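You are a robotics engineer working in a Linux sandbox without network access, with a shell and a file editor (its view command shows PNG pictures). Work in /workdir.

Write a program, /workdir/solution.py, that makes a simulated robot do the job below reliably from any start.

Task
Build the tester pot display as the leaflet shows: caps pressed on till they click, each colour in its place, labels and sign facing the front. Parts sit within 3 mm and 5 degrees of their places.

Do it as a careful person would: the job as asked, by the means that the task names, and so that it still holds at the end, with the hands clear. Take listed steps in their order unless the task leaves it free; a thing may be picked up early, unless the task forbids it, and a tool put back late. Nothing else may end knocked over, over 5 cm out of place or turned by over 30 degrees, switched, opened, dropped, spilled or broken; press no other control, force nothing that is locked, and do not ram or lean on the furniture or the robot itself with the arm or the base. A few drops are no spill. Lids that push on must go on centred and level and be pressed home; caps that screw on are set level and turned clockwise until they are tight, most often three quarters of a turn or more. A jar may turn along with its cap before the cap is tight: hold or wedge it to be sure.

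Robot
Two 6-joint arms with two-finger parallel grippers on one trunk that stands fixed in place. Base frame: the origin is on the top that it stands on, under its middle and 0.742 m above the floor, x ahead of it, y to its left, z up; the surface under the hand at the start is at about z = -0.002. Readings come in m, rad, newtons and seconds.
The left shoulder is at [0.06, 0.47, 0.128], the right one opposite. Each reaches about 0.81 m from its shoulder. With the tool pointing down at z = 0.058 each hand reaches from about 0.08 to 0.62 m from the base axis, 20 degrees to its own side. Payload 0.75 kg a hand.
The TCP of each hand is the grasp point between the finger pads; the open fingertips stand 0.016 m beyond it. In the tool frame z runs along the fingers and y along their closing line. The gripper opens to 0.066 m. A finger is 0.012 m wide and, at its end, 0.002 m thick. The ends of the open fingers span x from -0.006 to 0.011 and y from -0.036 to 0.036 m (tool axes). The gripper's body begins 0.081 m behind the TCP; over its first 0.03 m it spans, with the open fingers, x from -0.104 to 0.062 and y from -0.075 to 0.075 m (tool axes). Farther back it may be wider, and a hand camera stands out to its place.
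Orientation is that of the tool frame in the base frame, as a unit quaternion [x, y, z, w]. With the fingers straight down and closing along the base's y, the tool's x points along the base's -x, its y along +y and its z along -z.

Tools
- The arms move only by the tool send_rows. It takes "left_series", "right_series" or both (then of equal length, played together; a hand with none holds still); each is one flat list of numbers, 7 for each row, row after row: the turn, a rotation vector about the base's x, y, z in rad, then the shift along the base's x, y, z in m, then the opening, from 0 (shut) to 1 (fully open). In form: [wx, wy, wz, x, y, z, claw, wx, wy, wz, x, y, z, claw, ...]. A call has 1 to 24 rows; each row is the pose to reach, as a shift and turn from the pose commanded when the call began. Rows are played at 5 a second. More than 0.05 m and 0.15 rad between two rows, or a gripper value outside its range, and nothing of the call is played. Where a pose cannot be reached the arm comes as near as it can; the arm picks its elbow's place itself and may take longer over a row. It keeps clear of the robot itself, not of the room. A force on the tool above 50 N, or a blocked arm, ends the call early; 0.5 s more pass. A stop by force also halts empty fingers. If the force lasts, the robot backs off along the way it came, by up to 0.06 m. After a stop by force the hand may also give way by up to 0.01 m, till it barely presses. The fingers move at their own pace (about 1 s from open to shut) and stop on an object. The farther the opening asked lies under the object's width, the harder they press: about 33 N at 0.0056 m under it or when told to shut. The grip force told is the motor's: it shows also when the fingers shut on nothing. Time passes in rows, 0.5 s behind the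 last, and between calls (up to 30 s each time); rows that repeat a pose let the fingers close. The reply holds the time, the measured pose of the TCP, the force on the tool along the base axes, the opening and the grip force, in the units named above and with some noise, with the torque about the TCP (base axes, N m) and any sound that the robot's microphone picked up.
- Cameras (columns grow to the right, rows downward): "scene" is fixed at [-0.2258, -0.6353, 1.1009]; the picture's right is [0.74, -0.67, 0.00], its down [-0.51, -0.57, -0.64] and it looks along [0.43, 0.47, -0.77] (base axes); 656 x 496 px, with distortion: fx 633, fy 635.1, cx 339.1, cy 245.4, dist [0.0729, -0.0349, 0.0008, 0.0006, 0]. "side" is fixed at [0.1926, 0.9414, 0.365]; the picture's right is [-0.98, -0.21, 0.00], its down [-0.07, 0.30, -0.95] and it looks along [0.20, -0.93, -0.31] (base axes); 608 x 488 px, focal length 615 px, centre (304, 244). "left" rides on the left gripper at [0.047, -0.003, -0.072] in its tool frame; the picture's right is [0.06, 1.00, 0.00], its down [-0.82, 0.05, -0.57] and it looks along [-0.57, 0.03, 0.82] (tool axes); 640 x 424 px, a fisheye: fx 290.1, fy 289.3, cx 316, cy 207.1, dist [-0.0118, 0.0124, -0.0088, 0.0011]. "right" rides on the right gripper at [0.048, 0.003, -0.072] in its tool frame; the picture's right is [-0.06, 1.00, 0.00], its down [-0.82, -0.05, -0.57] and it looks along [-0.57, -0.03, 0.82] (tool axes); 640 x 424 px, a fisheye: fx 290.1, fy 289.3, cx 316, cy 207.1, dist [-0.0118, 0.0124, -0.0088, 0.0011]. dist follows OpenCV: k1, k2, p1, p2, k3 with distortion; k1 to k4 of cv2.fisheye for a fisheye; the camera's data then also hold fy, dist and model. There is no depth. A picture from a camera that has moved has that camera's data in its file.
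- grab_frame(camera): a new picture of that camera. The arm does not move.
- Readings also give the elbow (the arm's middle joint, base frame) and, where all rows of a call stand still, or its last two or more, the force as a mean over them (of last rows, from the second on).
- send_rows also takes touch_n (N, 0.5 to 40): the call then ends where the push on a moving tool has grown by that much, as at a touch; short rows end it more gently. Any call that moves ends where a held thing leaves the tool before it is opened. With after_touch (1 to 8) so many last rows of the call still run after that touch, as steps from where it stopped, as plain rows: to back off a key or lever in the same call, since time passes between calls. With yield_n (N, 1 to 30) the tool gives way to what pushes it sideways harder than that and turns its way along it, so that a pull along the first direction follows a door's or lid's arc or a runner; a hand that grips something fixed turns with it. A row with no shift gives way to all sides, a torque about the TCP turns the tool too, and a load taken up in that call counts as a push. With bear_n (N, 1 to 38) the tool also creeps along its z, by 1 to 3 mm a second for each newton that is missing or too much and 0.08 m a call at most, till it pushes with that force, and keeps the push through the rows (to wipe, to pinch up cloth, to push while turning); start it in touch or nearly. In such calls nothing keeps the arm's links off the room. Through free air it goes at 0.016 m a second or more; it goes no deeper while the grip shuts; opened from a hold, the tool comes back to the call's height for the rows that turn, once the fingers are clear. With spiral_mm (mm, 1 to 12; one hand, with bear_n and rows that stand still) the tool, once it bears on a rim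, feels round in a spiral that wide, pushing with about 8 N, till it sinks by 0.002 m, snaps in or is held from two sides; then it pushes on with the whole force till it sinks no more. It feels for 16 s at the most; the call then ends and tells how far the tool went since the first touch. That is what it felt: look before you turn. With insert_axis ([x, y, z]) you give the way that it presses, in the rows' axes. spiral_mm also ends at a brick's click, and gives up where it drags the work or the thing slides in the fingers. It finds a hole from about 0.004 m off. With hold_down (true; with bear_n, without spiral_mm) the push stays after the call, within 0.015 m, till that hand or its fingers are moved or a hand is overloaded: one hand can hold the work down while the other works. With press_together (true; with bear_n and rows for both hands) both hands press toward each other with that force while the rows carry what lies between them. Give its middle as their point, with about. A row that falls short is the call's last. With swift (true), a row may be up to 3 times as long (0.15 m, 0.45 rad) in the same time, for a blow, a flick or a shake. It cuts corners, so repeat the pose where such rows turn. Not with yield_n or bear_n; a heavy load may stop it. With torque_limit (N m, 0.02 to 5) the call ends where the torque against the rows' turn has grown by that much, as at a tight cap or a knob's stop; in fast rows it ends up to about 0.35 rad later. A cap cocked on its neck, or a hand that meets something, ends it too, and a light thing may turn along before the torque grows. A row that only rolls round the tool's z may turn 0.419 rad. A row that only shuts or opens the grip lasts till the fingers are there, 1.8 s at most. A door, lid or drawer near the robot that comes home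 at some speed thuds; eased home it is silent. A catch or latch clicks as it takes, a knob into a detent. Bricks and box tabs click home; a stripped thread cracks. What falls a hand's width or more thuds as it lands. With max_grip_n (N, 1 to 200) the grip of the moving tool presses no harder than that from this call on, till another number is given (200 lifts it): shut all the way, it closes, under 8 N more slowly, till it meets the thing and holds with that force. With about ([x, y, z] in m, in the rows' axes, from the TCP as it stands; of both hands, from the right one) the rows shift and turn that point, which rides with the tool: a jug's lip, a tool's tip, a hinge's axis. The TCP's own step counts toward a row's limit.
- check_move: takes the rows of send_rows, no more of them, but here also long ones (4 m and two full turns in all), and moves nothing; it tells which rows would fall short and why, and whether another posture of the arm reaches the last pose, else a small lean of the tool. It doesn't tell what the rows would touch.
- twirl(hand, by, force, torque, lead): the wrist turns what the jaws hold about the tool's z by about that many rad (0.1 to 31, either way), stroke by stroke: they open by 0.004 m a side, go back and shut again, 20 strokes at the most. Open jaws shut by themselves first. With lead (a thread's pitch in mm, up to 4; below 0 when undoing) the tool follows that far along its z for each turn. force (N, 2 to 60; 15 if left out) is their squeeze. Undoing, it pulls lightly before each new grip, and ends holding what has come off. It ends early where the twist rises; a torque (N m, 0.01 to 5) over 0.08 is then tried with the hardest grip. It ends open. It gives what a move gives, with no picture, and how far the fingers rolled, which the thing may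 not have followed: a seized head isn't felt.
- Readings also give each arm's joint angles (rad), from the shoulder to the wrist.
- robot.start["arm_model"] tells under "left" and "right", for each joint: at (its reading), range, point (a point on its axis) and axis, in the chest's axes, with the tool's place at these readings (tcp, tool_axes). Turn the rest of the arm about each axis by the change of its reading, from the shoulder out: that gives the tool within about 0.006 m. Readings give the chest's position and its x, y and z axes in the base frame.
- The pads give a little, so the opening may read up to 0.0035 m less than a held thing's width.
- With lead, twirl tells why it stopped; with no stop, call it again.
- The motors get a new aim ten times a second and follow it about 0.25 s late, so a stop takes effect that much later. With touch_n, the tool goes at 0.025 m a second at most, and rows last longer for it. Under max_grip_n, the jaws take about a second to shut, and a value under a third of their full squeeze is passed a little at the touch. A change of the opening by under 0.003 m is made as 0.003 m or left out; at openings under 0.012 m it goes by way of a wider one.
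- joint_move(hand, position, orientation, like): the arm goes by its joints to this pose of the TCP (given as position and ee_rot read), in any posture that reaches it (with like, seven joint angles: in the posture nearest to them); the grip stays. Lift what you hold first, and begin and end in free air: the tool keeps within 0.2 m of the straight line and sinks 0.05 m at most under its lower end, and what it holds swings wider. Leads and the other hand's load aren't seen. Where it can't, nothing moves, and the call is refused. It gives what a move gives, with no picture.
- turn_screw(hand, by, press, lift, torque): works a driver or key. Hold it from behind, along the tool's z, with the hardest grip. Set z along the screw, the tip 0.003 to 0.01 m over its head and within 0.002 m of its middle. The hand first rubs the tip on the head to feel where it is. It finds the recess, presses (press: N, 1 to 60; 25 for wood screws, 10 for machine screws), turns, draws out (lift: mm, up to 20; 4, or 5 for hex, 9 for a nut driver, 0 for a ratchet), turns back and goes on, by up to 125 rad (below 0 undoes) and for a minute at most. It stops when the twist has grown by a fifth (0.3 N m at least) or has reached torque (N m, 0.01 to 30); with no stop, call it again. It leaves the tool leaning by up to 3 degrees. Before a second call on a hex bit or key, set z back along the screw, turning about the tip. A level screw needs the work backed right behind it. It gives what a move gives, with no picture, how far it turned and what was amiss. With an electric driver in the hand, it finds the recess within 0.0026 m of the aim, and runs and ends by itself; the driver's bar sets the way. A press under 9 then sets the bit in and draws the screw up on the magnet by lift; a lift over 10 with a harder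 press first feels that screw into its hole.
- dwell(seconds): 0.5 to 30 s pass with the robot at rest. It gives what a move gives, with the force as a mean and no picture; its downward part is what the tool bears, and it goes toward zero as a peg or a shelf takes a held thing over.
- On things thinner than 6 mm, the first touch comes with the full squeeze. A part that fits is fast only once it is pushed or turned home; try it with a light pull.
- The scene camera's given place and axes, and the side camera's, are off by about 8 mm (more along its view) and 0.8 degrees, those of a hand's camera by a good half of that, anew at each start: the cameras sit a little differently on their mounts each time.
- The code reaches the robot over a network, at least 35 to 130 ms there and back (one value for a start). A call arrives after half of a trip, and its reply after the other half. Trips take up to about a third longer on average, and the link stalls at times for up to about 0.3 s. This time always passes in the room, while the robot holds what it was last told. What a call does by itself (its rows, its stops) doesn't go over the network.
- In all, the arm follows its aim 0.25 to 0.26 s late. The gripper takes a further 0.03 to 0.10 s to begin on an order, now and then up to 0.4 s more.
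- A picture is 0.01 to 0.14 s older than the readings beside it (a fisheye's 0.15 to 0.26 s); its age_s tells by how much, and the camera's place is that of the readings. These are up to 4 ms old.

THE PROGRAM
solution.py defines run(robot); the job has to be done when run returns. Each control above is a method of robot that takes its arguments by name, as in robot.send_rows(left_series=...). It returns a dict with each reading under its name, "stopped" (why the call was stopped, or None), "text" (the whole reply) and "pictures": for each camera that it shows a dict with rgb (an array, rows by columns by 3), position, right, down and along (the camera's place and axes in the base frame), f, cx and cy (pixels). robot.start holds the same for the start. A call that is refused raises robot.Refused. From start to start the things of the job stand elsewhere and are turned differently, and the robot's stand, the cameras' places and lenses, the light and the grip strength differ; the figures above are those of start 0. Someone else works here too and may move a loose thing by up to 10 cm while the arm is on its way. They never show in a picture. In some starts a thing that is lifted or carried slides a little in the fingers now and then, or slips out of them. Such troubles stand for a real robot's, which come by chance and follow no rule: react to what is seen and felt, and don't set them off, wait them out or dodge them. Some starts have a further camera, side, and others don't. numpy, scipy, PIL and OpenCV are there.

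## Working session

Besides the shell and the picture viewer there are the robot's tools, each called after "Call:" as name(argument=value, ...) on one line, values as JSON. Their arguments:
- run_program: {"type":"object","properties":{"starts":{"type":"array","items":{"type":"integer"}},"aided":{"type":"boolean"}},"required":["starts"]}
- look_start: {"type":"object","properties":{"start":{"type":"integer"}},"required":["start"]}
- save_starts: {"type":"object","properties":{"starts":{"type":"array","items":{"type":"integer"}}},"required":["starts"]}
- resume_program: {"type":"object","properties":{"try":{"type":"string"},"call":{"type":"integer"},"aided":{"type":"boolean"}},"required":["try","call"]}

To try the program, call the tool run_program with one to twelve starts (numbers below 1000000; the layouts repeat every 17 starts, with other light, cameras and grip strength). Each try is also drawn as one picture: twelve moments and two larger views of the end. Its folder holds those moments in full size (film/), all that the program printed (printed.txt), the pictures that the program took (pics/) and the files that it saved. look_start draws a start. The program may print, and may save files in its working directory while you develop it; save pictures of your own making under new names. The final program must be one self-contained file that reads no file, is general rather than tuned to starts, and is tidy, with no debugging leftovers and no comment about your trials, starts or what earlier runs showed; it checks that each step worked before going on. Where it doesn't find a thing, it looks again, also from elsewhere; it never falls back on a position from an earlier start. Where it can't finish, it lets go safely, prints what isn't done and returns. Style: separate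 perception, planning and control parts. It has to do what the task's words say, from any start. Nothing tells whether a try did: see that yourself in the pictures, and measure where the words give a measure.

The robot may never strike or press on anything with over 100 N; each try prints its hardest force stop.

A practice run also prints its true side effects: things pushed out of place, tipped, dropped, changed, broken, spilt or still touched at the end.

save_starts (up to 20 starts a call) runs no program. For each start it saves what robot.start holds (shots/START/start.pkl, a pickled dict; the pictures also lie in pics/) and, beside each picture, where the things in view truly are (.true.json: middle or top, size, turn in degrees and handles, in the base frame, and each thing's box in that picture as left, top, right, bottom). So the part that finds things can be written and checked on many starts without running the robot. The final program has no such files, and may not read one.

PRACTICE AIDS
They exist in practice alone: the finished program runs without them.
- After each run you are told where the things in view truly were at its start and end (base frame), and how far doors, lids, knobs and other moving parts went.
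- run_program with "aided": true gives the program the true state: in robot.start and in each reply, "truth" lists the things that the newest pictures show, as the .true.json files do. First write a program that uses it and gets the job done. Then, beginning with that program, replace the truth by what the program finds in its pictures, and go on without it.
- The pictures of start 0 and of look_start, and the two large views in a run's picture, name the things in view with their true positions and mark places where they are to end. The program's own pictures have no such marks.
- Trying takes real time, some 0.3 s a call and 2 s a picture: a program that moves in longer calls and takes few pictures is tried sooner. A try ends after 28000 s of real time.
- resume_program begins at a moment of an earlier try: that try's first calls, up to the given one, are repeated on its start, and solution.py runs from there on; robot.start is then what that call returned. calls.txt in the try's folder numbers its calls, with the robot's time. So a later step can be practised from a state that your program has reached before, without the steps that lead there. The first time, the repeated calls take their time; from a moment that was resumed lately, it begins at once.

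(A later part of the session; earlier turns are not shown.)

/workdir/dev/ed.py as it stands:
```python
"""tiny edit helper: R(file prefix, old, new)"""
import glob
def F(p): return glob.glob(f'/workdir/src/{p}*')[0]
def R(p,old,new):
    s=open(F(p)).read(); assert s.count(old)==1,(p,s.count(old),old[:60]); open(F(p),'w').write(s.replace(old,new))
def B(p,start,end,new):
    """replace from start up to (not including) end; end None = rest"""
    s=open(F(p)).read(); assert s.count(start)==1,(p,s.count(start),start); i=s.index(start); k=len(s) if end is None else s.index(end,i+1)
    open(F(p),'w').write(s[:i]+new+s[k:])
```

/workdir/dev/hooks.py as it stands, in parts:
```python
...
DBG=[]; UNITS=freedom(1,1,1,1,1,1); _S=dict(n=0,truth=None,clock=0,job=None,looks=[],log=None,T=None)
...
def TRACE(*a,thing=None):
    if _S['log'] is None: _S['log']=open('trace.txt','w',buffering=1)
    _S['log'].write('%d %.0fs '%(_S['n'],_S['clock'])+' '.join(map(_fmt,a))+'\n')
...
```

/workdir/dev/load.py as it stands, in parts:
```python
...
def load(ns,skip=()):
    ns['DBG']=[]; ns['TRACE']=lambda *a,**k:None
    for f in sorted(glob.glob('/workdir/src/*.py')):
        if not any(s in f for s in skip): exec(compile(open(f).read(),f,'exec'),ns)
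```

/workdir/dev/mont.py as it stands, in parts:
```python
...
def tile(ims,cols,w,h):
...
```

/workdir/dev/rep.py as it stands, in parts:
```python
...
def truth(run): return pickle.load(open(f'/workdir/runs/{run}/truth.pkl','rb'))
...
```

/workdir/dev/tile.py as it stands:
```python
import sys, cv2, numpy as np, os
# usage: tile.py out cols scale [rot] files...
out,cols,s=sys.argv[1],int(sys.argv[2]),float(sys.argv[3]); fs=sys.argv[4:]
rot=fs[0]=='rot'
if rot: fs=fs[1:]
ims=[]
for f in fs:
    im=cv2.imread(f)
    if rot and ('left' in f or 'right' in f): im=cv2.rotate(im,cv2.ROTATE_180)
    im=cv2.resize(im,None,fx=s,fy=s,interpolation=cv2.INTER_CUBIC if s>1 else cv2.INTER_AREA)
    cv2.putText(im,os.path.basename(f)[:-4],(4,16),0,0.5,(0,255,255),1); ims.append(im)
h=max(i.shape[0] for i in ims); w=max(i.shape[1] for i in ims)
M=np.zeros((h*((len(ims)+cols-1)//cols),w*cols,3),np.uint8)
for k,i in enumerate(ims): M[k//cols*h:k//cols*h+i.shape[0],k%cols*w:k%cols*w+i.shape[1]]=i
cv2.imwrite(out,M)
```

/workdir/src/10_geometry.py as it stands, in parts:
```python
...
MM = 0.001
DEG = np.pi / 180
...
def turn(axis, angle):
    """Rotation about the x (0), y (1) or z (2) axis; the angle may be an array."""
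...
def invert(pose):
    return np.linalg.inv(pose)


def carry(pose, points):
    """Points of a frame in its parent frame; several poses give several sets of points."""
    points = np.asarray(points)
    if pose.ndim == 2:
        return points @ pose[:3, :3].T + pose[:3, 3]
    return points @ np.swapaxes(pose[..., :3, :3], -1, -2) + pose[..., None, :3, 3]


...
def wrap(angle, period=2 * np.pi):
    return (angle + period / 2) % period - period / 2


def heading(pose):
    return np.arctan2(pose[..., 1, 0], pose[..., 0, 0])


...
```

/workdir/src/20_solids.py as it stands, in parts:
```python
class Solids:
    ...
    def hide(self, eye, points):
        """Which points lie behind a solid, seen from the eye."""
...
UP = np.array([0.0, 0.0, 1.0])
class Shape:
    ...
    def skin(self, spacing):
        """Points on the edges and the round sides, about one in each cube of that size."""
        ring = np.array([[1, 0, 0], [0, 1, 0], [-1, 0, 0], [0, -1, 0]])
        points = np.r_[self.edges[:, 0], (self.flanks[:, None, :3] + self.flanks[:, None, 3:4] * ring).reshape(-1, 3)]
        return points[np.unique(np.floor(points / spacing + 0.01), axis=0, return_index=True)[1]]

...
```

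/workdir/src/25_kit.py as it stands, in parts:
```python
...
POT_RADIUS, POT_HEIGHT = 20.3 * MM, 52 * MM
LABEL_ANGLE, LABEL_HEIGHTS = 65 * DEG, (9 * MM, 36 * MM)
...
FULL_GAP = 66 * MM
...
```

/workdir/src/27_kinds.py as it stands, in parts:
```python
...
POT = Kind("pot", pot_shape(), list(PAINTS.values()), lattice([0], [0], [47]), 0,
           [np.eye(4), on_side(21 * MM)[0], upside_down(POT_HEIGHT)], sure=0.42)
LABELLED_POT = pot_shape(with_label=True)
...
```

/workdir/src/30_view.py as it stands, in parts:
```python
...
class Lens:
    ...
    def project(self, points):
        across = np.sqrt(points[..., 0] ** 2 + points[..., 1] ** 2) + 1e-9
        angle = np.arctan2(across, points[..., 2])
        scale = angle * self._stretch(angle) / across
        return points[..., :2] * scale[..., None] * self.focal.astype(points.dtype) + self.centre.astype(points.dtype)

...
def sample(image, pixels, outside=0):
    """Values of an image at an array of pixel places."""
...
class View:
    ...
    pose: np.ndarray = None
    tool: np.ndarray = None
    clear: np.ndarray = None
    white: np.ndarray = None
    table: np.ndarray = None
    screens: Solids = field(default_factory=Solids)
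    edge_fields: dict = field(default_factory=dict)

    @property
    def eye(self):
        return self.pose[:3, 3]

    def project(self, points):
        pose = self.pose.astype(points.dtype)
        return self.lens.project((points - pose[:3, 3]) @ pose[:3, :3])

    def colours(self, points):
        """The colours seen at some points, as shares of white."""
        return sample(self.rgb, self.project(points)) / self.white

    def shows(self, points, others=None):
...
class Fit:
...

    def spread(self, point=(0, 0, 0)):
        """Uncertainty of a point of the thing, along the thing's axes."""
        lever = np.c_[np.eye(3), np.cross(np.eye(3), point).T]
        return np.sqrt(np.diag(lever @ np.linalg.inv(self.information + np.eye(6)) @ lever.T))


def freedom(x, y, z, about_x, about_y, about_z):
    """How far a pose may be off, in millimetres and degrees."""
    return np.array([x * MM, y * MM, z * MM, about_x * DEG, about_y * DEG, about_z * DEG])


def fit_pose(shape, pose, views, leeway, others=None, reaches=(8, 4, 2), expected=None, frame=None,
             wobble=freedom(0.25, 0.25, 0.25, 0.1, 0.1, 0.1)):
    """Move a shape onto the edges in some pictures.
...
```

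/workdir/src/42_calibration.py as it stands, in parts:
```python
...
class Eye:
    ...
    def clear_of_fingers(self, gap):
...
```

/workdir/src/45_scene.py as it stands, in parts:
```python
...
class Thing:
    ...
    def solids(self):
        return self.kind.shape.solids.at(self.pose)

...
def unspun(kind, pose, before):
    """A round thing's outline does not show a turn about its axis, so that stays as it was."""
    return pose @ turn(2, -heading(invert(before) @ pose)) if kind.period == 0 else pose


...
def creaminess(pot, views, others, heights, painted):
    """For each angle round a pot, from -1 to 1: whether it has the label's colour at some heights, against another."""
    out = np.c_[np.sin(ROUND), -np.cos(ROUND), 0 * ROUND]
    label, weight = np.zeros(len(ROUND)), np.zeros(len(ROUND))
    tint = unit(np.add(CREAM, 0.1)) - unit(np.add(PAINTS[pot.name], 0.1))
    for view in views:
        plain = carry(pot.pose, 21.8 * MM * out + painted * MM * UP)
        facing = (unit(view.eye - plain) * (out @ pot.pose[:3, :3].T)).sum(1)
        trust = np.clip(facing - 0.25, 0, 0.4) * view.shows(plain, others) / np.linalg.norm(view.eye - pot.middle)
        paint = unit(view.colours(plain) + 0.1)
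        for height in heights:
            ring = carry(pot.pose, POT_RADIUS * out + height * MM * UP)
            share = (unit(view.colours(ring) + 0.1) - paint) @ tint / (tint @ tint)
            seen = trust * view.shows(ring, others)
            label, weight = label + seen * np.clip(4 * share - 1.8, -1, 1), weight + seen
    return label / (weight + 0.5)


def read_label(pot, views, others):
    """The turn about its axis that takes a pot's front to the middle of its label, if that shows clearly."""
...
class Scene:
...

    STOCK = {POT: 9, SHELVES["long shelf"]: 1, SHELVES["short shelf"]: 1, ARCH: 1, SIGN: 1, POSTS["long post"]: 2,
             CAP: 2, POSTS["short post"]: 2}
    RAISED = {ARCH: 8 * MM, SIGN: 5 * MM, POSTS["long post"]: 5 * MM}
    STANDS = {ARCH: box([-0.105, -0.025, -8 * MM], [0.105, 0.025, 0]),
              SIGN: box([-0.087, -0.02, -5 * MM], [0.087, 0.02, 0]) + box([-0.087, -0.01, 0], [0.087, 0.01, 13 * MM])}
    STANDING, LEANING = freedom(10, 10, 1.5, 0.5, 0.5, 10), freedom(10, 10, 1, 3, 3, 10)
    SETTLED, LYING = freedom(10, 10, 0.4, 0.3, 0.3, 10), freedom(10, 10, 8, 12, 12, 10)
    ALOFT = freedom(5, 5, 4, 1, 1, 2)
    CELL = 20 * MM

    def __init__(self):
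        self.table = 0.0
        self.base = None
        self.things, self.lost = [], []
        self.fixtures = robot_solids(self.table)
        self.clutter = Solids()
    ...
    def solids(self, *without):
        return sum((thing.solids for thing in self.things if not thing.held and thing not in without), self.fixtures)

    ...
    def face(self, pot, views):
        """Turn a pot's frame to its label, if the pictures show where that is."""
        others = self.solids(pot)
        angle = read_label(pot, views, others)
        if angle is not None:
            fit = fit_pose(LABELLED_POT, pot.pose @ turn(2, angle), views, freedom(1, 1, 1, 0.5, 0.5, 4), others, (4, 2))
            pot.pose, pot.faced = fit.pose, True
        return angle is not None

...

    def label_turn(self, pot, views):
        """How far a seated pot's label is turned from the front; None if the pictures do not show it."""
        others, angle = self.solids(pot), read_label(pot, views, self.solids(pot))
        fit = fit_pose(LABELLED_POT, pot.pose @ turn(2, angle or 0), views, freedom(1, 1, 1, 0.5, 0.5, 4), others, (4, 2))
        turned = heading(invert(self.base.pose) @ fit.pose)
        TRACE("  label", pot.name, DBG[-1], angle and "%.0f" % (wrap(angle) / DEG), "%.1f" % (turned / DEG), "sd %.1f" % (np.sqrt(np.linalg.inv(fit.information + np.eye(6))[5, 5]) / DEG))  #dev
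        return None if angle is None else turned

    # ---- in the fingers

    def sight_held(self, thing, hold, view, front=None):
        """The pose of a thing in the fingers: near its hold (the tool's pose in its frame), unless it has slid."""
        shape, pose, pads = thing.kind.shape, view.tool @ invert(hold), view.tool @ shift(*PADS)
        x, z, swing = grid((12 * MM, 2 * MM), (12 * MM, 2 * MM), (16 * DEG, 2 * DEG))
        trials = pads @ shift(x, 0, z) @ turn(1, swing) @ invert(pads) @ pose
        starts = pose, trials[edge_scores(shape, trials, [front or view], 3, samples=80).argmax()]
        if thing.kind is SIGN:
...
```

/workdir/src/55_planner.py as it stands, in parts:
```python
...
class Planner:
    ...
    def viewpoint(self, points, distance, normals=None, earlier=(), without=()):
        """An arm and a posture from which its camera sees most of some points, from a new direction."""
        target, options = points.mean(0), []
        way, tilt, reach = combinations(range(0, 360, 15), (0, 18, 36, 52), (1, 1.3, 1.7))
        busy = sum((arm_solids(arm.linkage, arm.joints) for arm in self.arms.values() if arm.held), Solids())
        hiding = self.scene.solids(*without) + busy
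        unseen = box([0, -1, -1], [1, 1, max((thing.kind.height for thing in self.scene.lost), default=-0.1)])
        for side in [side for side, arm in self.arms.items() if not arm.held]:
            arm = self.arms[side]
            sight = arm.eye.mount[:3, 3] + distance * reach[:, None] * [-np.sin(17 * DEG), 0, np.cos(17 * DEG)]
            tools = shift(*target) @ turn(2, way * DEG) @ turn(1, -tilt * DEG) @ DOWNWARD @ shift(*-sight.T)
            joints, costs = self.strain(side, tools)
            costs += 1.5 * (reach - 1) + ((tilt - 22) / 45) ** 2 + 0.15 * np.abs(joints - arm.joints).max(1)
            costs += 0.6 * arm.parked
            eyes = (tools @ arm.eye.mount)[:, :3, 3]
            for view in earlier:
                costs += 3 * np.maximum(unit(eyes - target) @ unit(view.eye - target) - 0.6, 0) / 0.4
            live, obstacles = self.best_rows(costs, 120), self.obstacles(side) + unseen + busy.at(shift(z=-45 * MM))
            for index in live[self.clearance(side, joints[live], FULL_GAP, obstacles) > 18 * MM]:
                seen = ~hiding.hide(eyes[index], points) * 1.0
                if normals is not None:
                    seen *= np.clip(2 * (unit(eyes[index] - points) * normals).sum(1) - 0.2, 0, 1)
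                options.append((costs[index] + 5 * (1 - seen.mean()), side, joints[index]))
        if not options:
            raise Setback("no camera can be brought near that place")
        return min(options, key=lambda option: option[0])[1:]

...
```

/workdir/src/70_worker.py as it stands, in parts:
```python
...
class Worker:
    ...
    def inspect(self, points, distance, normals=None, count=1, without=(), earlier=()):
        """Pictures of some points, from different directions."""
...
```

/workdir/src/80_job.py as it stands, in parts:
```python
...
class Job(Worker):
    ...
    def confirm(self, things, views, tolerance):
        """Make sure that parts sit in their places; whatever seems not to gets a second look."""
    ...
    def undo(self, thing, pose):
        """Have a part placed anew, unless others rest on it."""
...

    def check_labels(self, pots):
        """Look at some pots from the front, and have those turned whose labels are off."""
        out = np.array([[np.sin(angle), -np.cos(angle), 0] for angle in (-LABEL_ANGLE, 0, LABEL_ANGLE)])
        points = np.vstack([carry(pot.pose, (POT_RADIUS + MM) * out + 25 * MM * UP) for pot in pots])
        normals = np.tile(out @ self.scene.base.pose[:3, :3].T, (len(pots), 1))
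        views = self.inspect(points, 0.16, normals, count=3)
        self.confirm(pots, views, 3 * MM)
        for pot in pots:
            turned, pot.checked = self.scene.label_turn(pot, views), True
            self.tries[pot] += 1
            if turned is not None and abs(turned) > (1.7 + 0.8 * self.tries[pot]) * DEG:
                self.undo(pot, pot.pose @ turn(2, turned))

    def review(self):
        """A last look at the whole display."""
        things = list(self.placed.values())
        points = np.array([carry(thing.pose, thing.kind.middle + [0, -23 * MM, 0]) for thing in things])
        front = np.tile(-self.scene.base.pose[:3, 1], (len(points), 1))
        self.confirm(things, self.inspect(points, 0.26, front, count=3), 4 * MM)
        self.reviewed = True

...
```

```bash
cd /workdir/dev && cat > /tmp/e1.py <<'EOF'
from ed import *
R('45','21.8 * MM * out + painted','21 * MM * out + painted')
R('45','return label / (weight + 0.5)','return label / (weight + 0.5 * len(heights))')
B('45','    def label_turn(self, pot, views):','    # ---- in the fingers','''    def label_turn(self, pot, views):
        """How far a seated pot's label is turned from the front, and how unsure that is (infinitely, if unseen)."""
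        others = self.solids(pot)
        pose = unspun(POT, fit_pose(POT.shape, pot.pose, views, self.IN_PLACE, others).pose, pot.pose)
        angle = read_label(replace(pot, pose=pose), views, others)
        if angle is None:
            TRACE("  label", pot.name, DBG[-1], None)  #dev
            return 0.0, np.inf
        fit = fit_pose(LABELLED_POT, pose @ turn(2, angle), views, self.IN_PLACE, others, (4, 2))
        TRACE("  label", pot.name, DBG[-1], "%.0f" % (wrap(angle) / DEG), "%.1f" % (heading(invert(self.base.pose) @ fit.pose) / DEG), "sd %.2f" % (np.sqrt(fit.covariance[5, 5]) / DEG))  #dev
        return heading(invert(self.base.pose) @ fit.pose), np.sqrt(fit.covariance[5, 5])

''')
R('45','''pot.pose @ turn(2, angle), views, freedom(1, 1, 1, 0.5, 0.5, 4), others, (4, 2))''','''pot.pose @ turn(2, angle), views, self.IN_PLACE, others, (4, 2))''')
R('45','''    ALOFT = freedom(5, 5, 4, 1, 1, 2)''','''    ALOFT, IN_PLACE = freedom(5, 5, 4, 1, 1, 2), freedom(1, 1, 1, 0.5, 0.5, 4)''')
R('30','''    def spread(self, point=(0, 0, 0)):''','''    @property
    def covariance(self):
        return np.linalg.inv(self.information + np.eye(6))

    def spread(self, point=(0, 0, 0)):''')
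R('30','lever @ np.linalg.inv(self.information + np.eye(6)) @ lever.T','lever @ self.covariance @ lever.T')
R('55','''            eyes = (tools @ arm.eye.mount)[:, :3, 3]
''','''            cameras = tools @ arm.eye.mount
            eyes, pixels = cameras[:, :3, 3], arm.eye.lens.project(carry(invert(cameras), points))
            framed = sample(arm.eye.clear_of_fingers(FULL_GAP), pixels) / 255
''')
R('55','seen = ~hiding.hide(eyes[index], points) * 1.0','seen = ~hiding.hide(eyes[index], points) * framed[index]')
B('80','    def check_labels(self, pots):','    def review(self):','''    def look_at_labels(self, pots, count):
        out = np.array([[np.sin(angle), -np.cos(angle), 0] for angle in (-LABEL_ANGLE, 0, LABEL_ANGLE)])
        points = np.vstack([carry(pot.pose, (POT_RADIUS + MM) * out + 22 * MM * UP) for pot in pots])
        normals = np.tile(out @ self.scene.base.pose[:3, :3].T, (len(pots), 1))
        return self.inspect(points, 0.14 + 0.01 * len(pots), normals, count)

    def check_labels(self, pots):
        """Look at some pots from the front, more closely where in doubt, and have those turned whose labels are off."""
        views = self.look_at_labels(pots, 3)
        self.confirm(pots, views, 3 * MM)
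        for pot in pots:
            self.tries[pot] += 1
            limit = (1.8 + 0.7 * self.tries[pot]) * DEG
            turned, doubt = self.scene.label_turn(pot, views)
            if abs(turned) > limit or doubt > 0.65 * DEG:
                turned, doubt = self.scene.label_turn(pot, views + self.look_at_labels([pot], 2))
            if np.isinf(doubt):
                all_round = self.inspect(carry(pot.pose, POT.skin[::3]), 0.15, count=3, without=[pot], earlier=views)
                turned, doubt = self.scene.label_turn(pot, all_round)
            if np.isinf(doubt):
                print(f"The label of the {pot.name} pot could not be checked.")
            pot.checked = True
            if abs(turned) > limit:
                self.undo(pot, pot.pose @ turn(2, turned))

''')
EOF
PYTHONPATH=. python /tmp/e1.py; grep -n "def sample" -A12 ../src/30_view.py; grep -n "STEP sign" -A175 ../runs/035_start13/trace.txt | grep -v "display\|support" | cut -c1-130 | cut -d- -f2- | head -120
```

```text
50:def sample(image, pixels, outside=0):
51-    """Values of an image at an array of pixel places."""
52-    flat = np.asarray(pixels, np.float32).reshape(-1, 2)
53-    count = len(flat)
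54-    rows = np.resize(flat, (count // 1024 + 1, 1024, 2)) if count else np.zeros((1, 1024, 2), np.float32)
55-    values = cv2.remap(image, rows, None, cv2.INTER_LINEAR, borderValue=outside)
56-    return values.reshape((-1,) + image.shape[2:])[:count].reshape(np.shape(pixels)[:-1] + image.shape[2:])
57-
58-
59-@dataclass(eq=False)
60-class View:
61-    """One picture of a hand camera, with the arm's state at that moment."""
62-    side: str
414:940 1214s STEP sign right 5.0 stage air tilt 20
946 1225s   track sign score 0.37 (0.86 0.60 0.10) moved [-0.6 0.3 -0.1 0.0 0.0 0.2]
950 1229s   track sign score 0.34 (0.81 0.59 0.08) moved [-0.1 0.1 -0.2 0.0 0.0 0.0]
952 1231s   gap 2.7 hold off [0.4 -0.1 0.6 0.2 0.2 -0.4]
959 1243s   held 0.82 30 [-0.0 0.0 -0.0 -0.0 -0.0 0.2]
964 1255s   track sign score 0.32 (0.82 0.58 0.05) moved [0.1 -0.1 0.4 0.0 0.0 -0.0]
968 1260s   track sign score 0.30 (0.75 0.59 0.04) moved [-0.6 -0.0 -2.1 -0.0 -0.2 -0.1]
970 1262s   gap 2.7 hold off [0.4 -0.1 -0.1 -0.3 -0.2 -0.0]
983 1283s   front 0.71 0.71 132 [0.5 0.0 2.1 0.0 0.9 0.0] [0.5 0.0 2.1 0.0 0.9 0.0]
983 1283s   held 0.80 37 [-0.0 -0.0 -0.0 0.0 -0.0 -0.1]
989 1288s   front 0.68 0.68 138 [0.3 0.0 -0.3 0.0 -0.1 0.0] [0.3 0.0 -0.3 0.0 -0.1 0.0]
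989 1288s   held 0.78 37 [-0.0 -0.0 -0.0 0.0 -0.0 -0.1]
990 1289s   lower [3.2 -0.2 18.7 2.9 0.5 28.6] [2.1]
991 1289s   lower [3.5 -0.3 16.8 3.2 0.9 27.0] [2.6]
992 1290s   lower [4.0 -0.5 14.1 3.7 -0.6 24.5] [2.8]
993 1291s   lower [3.6 0.2 10.5 3.2 0.2 20.9] [1.2]
994 1292s   lower [2.4 -0.2 6.9 2.0 -0.8 17.0] [1.1]
995 1292s   lower [-1.8 -0.5 1.9 -2.1 -1.1 11.7] [1.3]
996 1293s   lower [-0.3 -1.7 0.4 -0.7 -2.4 10.8] [10.0]
997 1294s   lower [-0.3 -1.4 0.7 -0.3 -2.6 5.5] [0.5]
998 1295s   lower [0.6 -1.6 0.5 0.5 -2.2 5.4] [9.0]
1002 1297s   front 0.72 0.72 119 [-0.8 0.0 -0.1 0.0 0.1 0.0] [-0.8 0.0 -0.1 0.0 0.1 0.0]
1002 1297s   held 0.83 37 [0.0 0.0 0.0 0.1 0.0 -0.2]
1002 1297s   height [0.2 5.0]
1008 1303s   misfit sign 0.68 55 [-0.3 0.4 0.9 -1.1 -0.0 0.0] 2.1
1008 1303s snapshot cpu 63
1023 1330s   misfit red 0.88 118 [-0.6 -0.1 -0.4 0.0 -0.2 0.0] 0.9
1023 1330s   misfit orange 0.91 155 [-0.6 -0.2 -0.3 0.2 -0.1 0.0] 0.9
1023 1330s   misfit yellow 0.91 149 [-0.3 0.2 -0.2 0.2 0.0 -0.0] 0.4
1023 1330s   misfit green 0.91 136 [0.3 -1.3 -0.5 0.3 -0.2 0.0] 1.7
1023 1330s   misfit short post 0.75 20 [-0.1 -0.0 -0.0 -0.1 -0.2 -0.0] 0.4
1023 1330s   misfit short post 0.76 17 [0.3 -0.1 -0.0 0.3 0.3 -0.0] 0.9
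1023 1330s   misfit long shelf 0.86 496 [-0.7 -0.2 0.3 -1.0 0.0 0.0] 1.1
1023 1330s   misfit cap 0.84 80 [0.2 0.2 0.4 0.4 -0.5 0.0] 0.6
1023 1330s   misfit cap 0.81 84 [0.5 0.3 0.2 0.5 0.0 -0.0] 0.6
1023 1330s   misfit teal 0.87 143 [1.2 0.0 -0.3 0.2 0.0 -0.0] 1.3
1023 1330s   misfit blue 0.88 145 [0.8 0.1 -0.3 0.4 0.2 -0.0] 1.1
1023 1330s   misfit purple 0.83 146 [1.4 -0.7 -0.4 0.8 -0.1 0.0] 2.0
1023 1330s   misfit long post 0.74 43 [0.2 -0.1 -0.0 0.2 0.5 -0.0] 1.5
1023 1330s   misfit long post 0.73 17 [-0.3 -0.1 -0.0 0.7 -1.0 0.0] 3.2
1023 1330s   misfit short shelf 0.73 313 [-0.4 -0.1 0.5 1.1 0.1 -0.1] 1.2
1023 1330s   misfit pink 0.73 73 [-0.4 -0.1 0.1 1.8 -0.1 0.0] 1.9
1023 1330s   misfit grey 0.80 87 [0.7 -0.4 0.0 1.5 0.2 -0.0] 2.0
1023 1330s   misfit arch 0.83 314 [0.1 -0.4 -0.3 0.4 -0.1 -0.4] 1.5
1023 1330s   misfit sign 0.80 471 [-0.3 0.0 0.7 -5.0 0.1 -0.4] 6.7
1031 1341s   misfit sign 0.79 388 [0.0 0.3 -0.4 -4.2 0.2 -0.2] 5.7
1031 1341s SETBACK the sign does not sit right
1033 1343s snapshot cpu 65
473:1033 1343s STEP sign left 0.2   tilt 20
1040 1358s   track sign score 0.37 (0.88 0.68 0.06) moved [7.0 0.5 0.1 0.0 0.0 -0.0]
1044 1362s   track sign score 0.39 (0.83 0.66 0.10) moved [1.7 0.1 -0.0 0.0 -0.0 0.0]
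1046 1364s   gap 2.7 hold off [-0.3 0.4 2.6 -0.5 0.4 0.2]
1056 1376s   front 0.71 0.69 116 [6.3 0.0 0.4 0.0 0.4 0.0] [6.4 0.0 0.4 0.0 0.4 0.0]
1056 1376s   held 0.74 41 [-0.0 -0.0 0.0 0.0 -0.0 -0.1]
1062 1381s   front 0.64 0.64 111 [-0.0 0.0 -0.1 0.0 0.3 0.0] [-0.0 0.0 -0.1 0.0 0.3 0.0]
1062 1381s   held 0.78 41 [0.0 -0.0 0.0 -0.0 0.0 -0.0]
1063 1382s   lower [3.6 0.1 17.8 3.3 -0.6 27.1] [3.4]
1064 1383s   lower [3.9 -0.6 14.7 3.6 -1.3 24.3] [3.0]
1065 1384s   lower [3.6 0.1 14.4 3.3 -0.2 24.4] [2.8]
1066 1384s   lower [3.4 0.4 14.3 3.0 0.3 25.2] [7.0]
1070 1386s   front 0.60 0.60 112 [-0.0 0.0 -0.2 0.0 -0.1 0.0] [-0.0 0.0 -0.2 0.0 -0.1 0.0]
1070 1386s   held 0.78 41 [0.0 0.0 0.0 0.0 -0.0 -0.1]
1070 1386s   height [13.9 25.2]
1078 1394s   front 0.67 0.67 114 [-0.0 0.0 0.2 0.0 0.2 0.0] [-0.0 0.0 0.2 0.0 0.2 0.0]
1078 1394s   held 0.77 41 [0.0 0.0 0.0 0.0 0.0 -0.1]
1079 1395s   lower [2.8 0.4 19.4 2.5 -0.2 29.2] [1.9]
1080 1396s   lower [3.1 0.1 16.0 2.8 -0.6 25.4] [2.2]
1081 1396s   lower [3.1 -0.7 14.3 2.8 -0.5 24.3] [4.3]
1082 1397s   lower [2.9 -0.4 14.3 2.6 -0.2 24.6] [6.0]
1083 1398s   lower [4.0 0.1 14.3 3.5 -0.0 26.4] [7.6]
1087 1400s   front 0.61 0.61 114 [0.3 0.0 -0.1 0.0 -0.2 0.0] [0.3 0.0 -0.1 0.0 -0.2 0.0]
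1087 1400s   held 0.78 41 [-0.0 0.0 -0.0 0.0 -0.0 -0.1]
1087 1400s   height [13.9 26.6]
1095 1407s   front 0.64 0.64 111 [-0.4 0.0 -0.1 0.0 0.3 0.0] [-0.4 0.0 -0.1 0.0 0.3 0.0]
1095 1407s   held 0.78 41 [0.0 0.0 -0.0 0.0 -0.0 -0.1]
1096 1408s   lower [3.9 0.1 17.6 3.6 0.3 26.9] [2.2]
1097 1409s   lower [3.2 -0.9 16.4 2.9 -0.3 25.6] [2.4]
1098 1410s   lower [2.7 -0.4 14.1 2.5 -0.4 23.3] [3.9]
1099 1410s   lower [2.8 -0.1 14.0 2.5 -0.2 23.9] [5.5]
1100 1411s   lower [3.2 -0.2 13.9 2.7 0.1 25.1] [6.0]
1104 1413s   front 0.61 0.61 114 [0.1 0.0 -0.1 0.0 -0.1 0.0] [0.1 0.0 -0.1 0.0 -0.1 0.0]
1104 1413s   held 0.78 41 [0.0 -0.0 -0.0 0.0 -0.0 -0.1]
1104 1413s   height [13.7 25.4]
1112 1421s   front 0.64 0.64 111 [-0.3 0.0 0.2 0.0 0.3 0.0] [-0.3 0.0 0.2 0.0 0.3 0.0]
1112 1421s   held 0.76 41 [-0.0 -0.0 0.0 -0.0 -0.0 -0.0]
1113 1422s   lower [4.1 -0.4 16.5 3.7 0.1 27.1] [2.7]
1114 1422s   lower [3.7 -0.5 14.3 3.4 -0.2 24.5] [3.0]
1115 1423s   lower [3.5 0.3 13.7 3.1 0.6 24.4] [5.1]
1116 1424s   lower [3.1 0.1 14.0 2.6 0.5 26.3] [6.9]
1120 1426s   front 0.61 0.61 114 [-0.4 0.0 -0.2 0.0 0.0 0.0] [-0.4 0.0 -0.2 0.0 0.0 0.0]
1120 1426s   held 0.77 41 [0.0 0.0 0.0 0.0 -0.0 -0.1]
1120 1426s   height [13.9 26.1]
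1128 1433s   front 0.64 0.64 113 [0.1 0.0 0.0 0.0 0.2 0.0] [0.1 0.0 0.0 0.0 0.2 0.0]
1128 1433s   held 0.78 41 [0.0 0.0 0.0 0.0 0.0 -0.1]
1129 1434s   lower [3.5 -0.1 17.1 3.2 -0.2 27.4] [3.3]
1130 1435s   lower [3.1 0.8 15.3 2.8 1.1 25.5] [2.6]
1131 1436s   lower [4.4 -0.1 13.9 4.0 -0.2 24.9] [10.8]
1132 1437s   lower [3.3 0.2 14.1 2.8 0.4 26.0] [7.0]
1136 1439s   front 0.60 0.60 114 [-0.1 0.0 -0.1 0.0 0.1 0.0] [-0.1 0.0 -0.1 0.0 0.1 0.0]
1136 1439s   held 0.79 41 [0.0 0.0 -0.0 0.0 -0.0 -0.1]
1136 1439s   height [14.2 26.1]
1144 1446s   front 0.65 0.65 112 [-0.0 0.0 0.3 0.0 0.3 0.0] [-0.0 0.0 0.3 0.0 0.3 0.0]
1144 1446s   held 0.76 41 [0.0 0.0 0.0 0.0 0.0 -0.1]
1145 1447s   lower [3.7 -0.1 18.7 3.4 -0.3 28.8] [2.3]
1146 1448s   lower [3.4 -0.6 15.3 3.1 -1.0 25.4] [3.3]
1147 1449s   lower [3.5 -0.1 14.3 3.1 -1.0 25.1] [5.1]
1148 1450s   lower [3.3 0.2 14.4 2.8 -0.3 26.2] [5.4]
1152 1452s   front 0.61 0.61 114 [0.0 0.0 -0.3 0.0 -0.4 0.0] [0.0 0.0 -0.3 0.0 -0.4 0.0]
1152 1452s   held 0.79 41 [0.0 0.0 0.0 0.0 0.0 -0.1]
1152 1452s   height [13.6 26.5]
1160 1459s   front 0.64 0.64 110 [-0.2 0.0 0.2 0.0 0.5 0.0] [-0.2 0.0 0.2 0.0 0.5 0.0]
1160 1459s   held 0.77 41 [-0.0 -0.0 -0.0 0.0 -0.0 -0.1]
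1161 1460s   lower [3.8 -0.3 17.8 3.6 -0.1 27.0] [2.9]
1162 1461s   lower [3.7 -0.1 16.4 3.4 -0.4 26.0] [2.1]
1163 1462s   lower [3.6 0.1 14.3 3.2 0.0 24.0] [3.7]
1164 1462s   lower [3.4 -0.2 14.4 3.1 -0.8 25.0] [5.4]
1165 1463s   lower [3.2 -0.1 14.3 2.8 -0.8 26.2] [6.7]
1169 1465s   front 0.60 0.60 116 [-0.1 0.0 -0.3 0.0 -0.1 0.0] [-0.1 0.0 -0.3 0.0 -0.1 0.0]
1169 1465s   held 0.78 41 [0.0 0.0 -0.0 0.0 0.0 -0.1]
1169 1465s   height [14.1 26.1]
```

```bash
cd /workdir/dev && grep "STEP sign" -A400 ../runs/035_start15/trace.txt | grep -E "STEP|track|front|height|SETB" | cut -c1-110 | head -24; python - <<'EOF'
import pickle,glob
for d in sorted(glob.glob('/workdir/runs/03[2-5]_*')):
    try: T=pickle.load(open(d+'/truth.pkl','rb'))[1]
    except: continue
    o=[]
    for n,L in T:
        for t in L:
            if t['name']=='header sign' and t['centre'][2]>.21 and t['centre'][2]<.232: o.append((n,t['tilt']))
    last={t['name']:t for n,L in T for t in L}
    print(d[-11:],[x for x in o if 1005<x[0]<1045] if d.endswith('5_start13') else '',o[-1:],{k:t['tilt'] for k,t in last.items() if t.get('tilt') and t['tilt']>0})
EOF
```

```text
1036 1357s STEP sign right 6.2 stage air tilt 0
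1042 1368s   track sign score 0.34 (0.92 0.63 0.04) moved [0.9 -0.0 -0.0 0.0 -0.0 0.3]
1046 1372s   track sign score 0.29 (0.80 0.58 0.02) moved [-1.1 0.1 -0.3 -0.0 0.0 0.0]
1061 1394s   track sign score 0.31 (0.83 0.58 0.04) moved [-0.4 -0.4 -0.1 -0.3 0.4 -0.4]
1065 1398s   track sign score 0.30 (0.82 0.57 0.02) moved [0.4 -0.2 -0.5 -0.1 -0.1 0.4]
1080 1422s   front 0.75 0.75 158 [1.5 0.0 0.6 0.0 0.1 -0.0] [1.5 0.0 0.6 0.0 0.1 -0.0]
1086 1427s   front 0.73 0.73 165 [-0.2 0.0 -0.5 0.0 0.0 -0.0] [-0.2 0.0 -0.5 0.0 0.0 -0.0]
1098 1436s   front 0.77 0.77 159 [-0.5 0.0 -0.4 0.0 -0.3 -0.0] [-0.5 0.0 -0.4 0.0 -0.3 -0.0]
1098 1436s   height [5.9 -0.5]
1106 1443s   front 0.72 0.72 165 [0.5 0.0 0.6 0.0 0.0 -0.0] [0.5 0.0 0.6 0.0 0.0 -0.0]
1118 1451s   front 0.77 0.76 159 [-0.9 0.0 -0.5 0.0 -0.1 -0.0] [-0.9 0.0 -0.5 0.0 -0.1 -0.0]
1118 1451s   height [6.0 -0.5]
1126 1458s   front 0.72 0.72 161 [0.9 0.0 0.9 0.0 0.0 -0.0] [0.9 0.0 0.9 0.0 0.0 -0.0]
1135 1465s   front 0.70 0.70 166 [0.1 0.0 -0.5 0.0 -0.1 -0.0] [0.1 0.0 -0.5 0.0 -0.1 -0.0]
1135 1465s   height [25.3 11.6]
1143 1472s   front 0.76 0.76 163 [0.0 0.0 -0.0 0.0 0.0 -0.0] [0.0 0.0 -0.0 0.0 0.0 -0.0]
1152 1478s   front 0.75 0.75 167 [-0.2 0.0 -0.6 0.0 0.1 -0.0] [-0.2 0.0 -0.6 0.0 0.1 -0.0]
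1152 1478s   height [24.5 11.0]
1160 1485s   front 0.76 0.76 164 [0.2 0.0 0.8 0.0 -0.2 -0.0] [0.2 0.0 0.8 0.0 -0.2 -0.0]
1173 1494s   front 0.77 0.77 158 [-0.4 0.0 -0.6 0.0 -0.2 -0.0] [-0.4 0.0 -0.6 0.0 -0.2 -0.0]
1173 1494s   height [5.9 -0.5]
1181 1501s   front 0.73 0.73 164 [0.7 0.0 -0.1 0.0 0.2 -0.0] [0.7 0.0 -0.1 0.0 0.2 -0.0]
1190 1508s   front 0.75 0.75 167 [-0.1 0.0 -0.0 0.0 -0.1 -0.0] [-0.1 0.0 -0.0 0.0 -0.1 -0.0]
1190 1508s   height [25.1 11.6]
/032_start0  [(1105, 0)] {}
/032_start2  [(1150, 0)] {}
/032_start3  [(988, 0)] {}
/032_start4  [] {}
/032_start8  [] {'short shelf': 54}
033_start10  [(933, 0)] {}
033_start12  [] {'short post': 90}
/033_start4  [] {}
/033_start6  [(1182, 0)] {}
/033_start7  [(1017, 0)] {}
/033_start9  [(1285, 0)] {}
035_start11  [(1007, 0)] {}
035_start12  [(1100, 0)] {}
035_start13 [(1008, 5), (1015, 5), (1019, 5), (1023, 5), (1027, 5), (1031, 5), (1040, 5), (1044, 5)] [(1382, 0)] {}
035_start14  [(1048, 0)] {}
035_start15  [(1527, 0)] {}
035_start16  [(1052, 0)] {}
/035_start4  [(1003, 0)] {}
/035_start8  [(1110, 0)] {}
```

```bash
cd /workdir/dev && grep "STEP sign" -A400 ../runs/035_start15/trace.txt | sed -n '22,33p' | cut -c1-110;  grep -E "height|SETB" ../runs/035_start15/trace.txt | tail -22 | cut -d' ' -f1,5- | tr '\n' ';'; echo; tail -42 ../runs/035_start15/trace.txt | head -16| cut -c1-110; for s in 4 8 11 12 14 16; do grep -B8 "misfit sign" ../runs/035_start$s/trace.txt | grep -E "lower|height" | head -4 | cut -d' ' -f6- | tr '\n' ';'; echo; done; python rep.py 035_start15 b 1097 1098; cp ../view/a.png ../view/b.png; python rep.py 035_start13 b 1001 1008; python tile.py ../view/c.png 1 1 ../view/b.png ../view/a.png
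```

```text
1088 1429s   lower [-3.1 0.5 23.0 -3.4 -0.1 13.1] [1.8]
1089 1430s   lower [-3.3 0.6 19.1 -3.7 0.1 9.2] [3.3]
1090 1430s   lower [1.1 -0.0 15.1 0.8 0.0 5.4] [0.1]
1091 1431s   lower [2.5 -0.5 12.0 2.2 -0.2 2.3] [2.4]
1092 1432s   lower [1.5 -1.0 8.8 1.2 -0.4 -0.4] [3.6]
1093 1433s   lower [0.2 -0.5 6.7 0.0 -0.2 -0.5] [1.9]
1094 1434s   lower [-0.5 -2.1 6.5 -0.7 -0.9 -0.7] [5.1]
1098 1436s   front 0.77 0.77 159 [-0.5 0.0 -0.4 0.0 -0.3 -0.0] [-0.5 0.0 -0.4 0.0 -0.3 -0.0]
1098 1436s   held 0.77 49 [0.0 0.1 -0.0 -0.1 0.0 0.0]
1098 1436s   height [5.9 -0.5]
1106 1443s   display 0.81 149 [-0.4 -0.6 0.3 -0.0 -0.2 -0.6] [0.5 0.4 0.5]
1106 1443s   support 0.86 55 [-0.1 0.2 -0.0 0.0 -0.0 0.4]
1118 height [6.0 -0.5];1135 height [25.3 11.6];1152 height [24.5 11.0];1173 height [5.9 -0.5];1190 height [25.1 11.6];1207 height [24.3 11.2];1224 height [24.0 11.9];1226 sign does not go into its place;1258 height [5.6 -0.6];1279 height [6.0 -0.6];1300 height [5.6 -0.6];1317 height [26.1 11.5];1338 height [5.5 -0.6];1359 height [6.0 -0.5];1380 height [5.5 -0.7];1397 height [24.3 11.3];1399 sign does not go into its place;1427 height [24.0 11.3];1448 height [5.6 -0.7];1465 height [24.6 11.3];1482 height [24.1 11.2];1503 height [4.9 -0.6];
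1482 1754s   height [24.1 11.2]
1490 1761s   display 0.73 123 [-0.3 0.5 0.3 -0.0 -0.3 -0.5] [0.5 0.4 0.5]
1490 1761s   support 0.82 50 [-0.0 0.2 -0.1 0.0 -0.0 0.3]
1490 1761s   display 0.80 283 [-1.3 0.8 -0.3 -0.3 -0.2 0.5] [0.5 0.5 0.4]
1490 1761s   support 0.83 215 [-0.6 0.0 0.0 -0.2 0.0 0.1]
1490 1761s   front 0.77 0.77 160 [-0.6 0.0 0.1 0.0 -0.1 -0.0] [-0.6 0.0 0.1 0.0 -0.1 -0.0]
1490 1761s   held 0.83 51 [0.0 -0.0 0.0 0.1 0.0 0.1]
1491 1762s   lower [-3.2 0.1 28.0 -3.6 0.2 17.3] [1.5]
1492 1763s   lower [-3.2 -0.5 25.7 -3.6 -0.5 15.3] [2.5]
1493 1764s   lower [-2.8 -0.9 21.7 -3.2 -0.5 11.2] [2.0]
1494 1765s   lower [-3.3 -0.0 18.6 -3.7 0.4 7.8] [2.8]
1495 1766s   lower [1.2 0.2 15.1 0.8 0.3 4.4] [-0.7]
1496 1766s   lower [2.0 0.0 11.5 1.6 0.4 0.9] [2.4]
1497 1767s   lower [0.5 -1.1 10.2 0.2 -0.4 -0.2] [7.3]
1498 1768s   lower [0.0 -1.2 6.3 -0.1 -0.5 -0.3] [2.9]
1499 1769s   lower [-0.6 -2.6 6.1 -0.7 -1.1 -0.2] [8.7]
[1.8 -0.1 14.8 1.4 0.4 4.8] [2.3];[2.4 0.6 12.0 2.0 1.1 1.8] [2.2];[2.1 0.3 10.7 1.8 0.4 1.0] [2.9];[0.1 -0.5 2.5 0.1 -0.1 -1.4] [0.9];
[-1.6 0.2 0.5 -2.0 -0.0 10.5] [3.5];[-0.3 -0.4 -0.2 -0.5 0.0 8.1] [3.6];[0.1 0.2 -1.1 -0.0 0.8 3.0] [-0.9];[0.1 -0.6 -1.0 0.1 -0.4 3.1] [5.0];
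[1.9 -0.4 11.3 1.6 0.1 1.4] [3.6];[0.8 -0.1 9.7 0.4 0.3 0.1] [8.1];[0.4 -1.0 7.6 0.2 -0.4 -0.3] [0.3];[0.0 -0.5 5.1 -0.1 -0.3 -0.6] [0.1];
[-1.3 -0.8 5.0 -1.6 0.3 15.2] [1.1];[-1.6 -0.6 2.4 -1.9 0.1 13.0] [2.3];[0.1 -0.9 0.9 -0.2 -1.4 10.3] [8.7];[0.5 0.5 -0.4 0.4 -0.5 4.2] [-0.5];
[2.2 -0.1 15.6 1.8 0.3 4.7] [2.4];[2.3 0.3 12.2 1.9 0.4 1.1] [2.2];[1.7 0.2 11.4 1.3 0.3 0.3] [3.8];[0.6 -0.3 5.0 0.5 0.5 -1.0] [0.8];
[0.8 -0.0 14.6 0.5 0.3 5.5] [3.6];[1.9 0.0 10.4 1.6 0.2 1.3] [2.7];[1.6 0.6 8.4 1.4 0.2 0.9] [5.8];[0.2 -0.8 4.1 0.2 -0.0 -0.2] [6.5];Traceback (most recent call last):
  File "/workdir/dev/rep.py", line 41, in <module>
    j,a,v=getlook(run,n); ims.append(overlay(j,v,[] if bare else None,s)[::-1,::-1].copy())
          ~~~~~~~^^^^^^^
  File "/workdir/dev/rep.py", line 19, in getlook
    j=snap(run,n); side,P=pic(run,n); a=j.arms[side]; o=j.other(a)
  File "/workdir/dev/rep.py", line 17, in snap
    def snap(run,n,tag='look'): return _load(f'/workdir/runs/{run}/snap/{tag}{n:04d}.pkl',None,lenses(run))
                                       ~~~~~^^^^^^^^^^^^^^^^^^^^^^^^^^^^^^^^^^^^^^^^^^^^^^^^^^^^^^^^^^^^^^^
  File "<string>", line 24, in _load
FileNotFoundError: [Errno 2] No such file or directory: '/workdir/runs/035_start15/snap/look1097.pkl'
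Traceback (most recent call last):
  File "/workdir/dev/rep.py", line 41, in <module>
    j,a,v=getlook(run,n); ims.append(overlay(j,v,[] if bare else None,s)[::-1,::-1].copy())
          ~~~~~~~^^^^^^^
  File "/workdir/dev/rep.py", line 19, in getlook
    j=snap(run,n); side,P=pic(run,n); a=j.arms[side]; o=j.other(a)
  File "/workdir/dev/rep.py", line 17, in snap
    def snap(run,n,tag='look'): return _load(f'/workdir/runs/{run}/snap/{tag}{n:04d}.pkl',None,lenses(run))
                                       ~~~~~^^^^^^^^^^^^^^^^^^^^^^^^^^^^^^^^^^^^^^^^^^^^^^^^^^^^^^^^^^^^^^^
  File "<string>", line 24, in _load
FileNotFoundError: [Errno 2] No such file or directory: '/workdir/runs/035_start13/snap/look1001.pkl'
```

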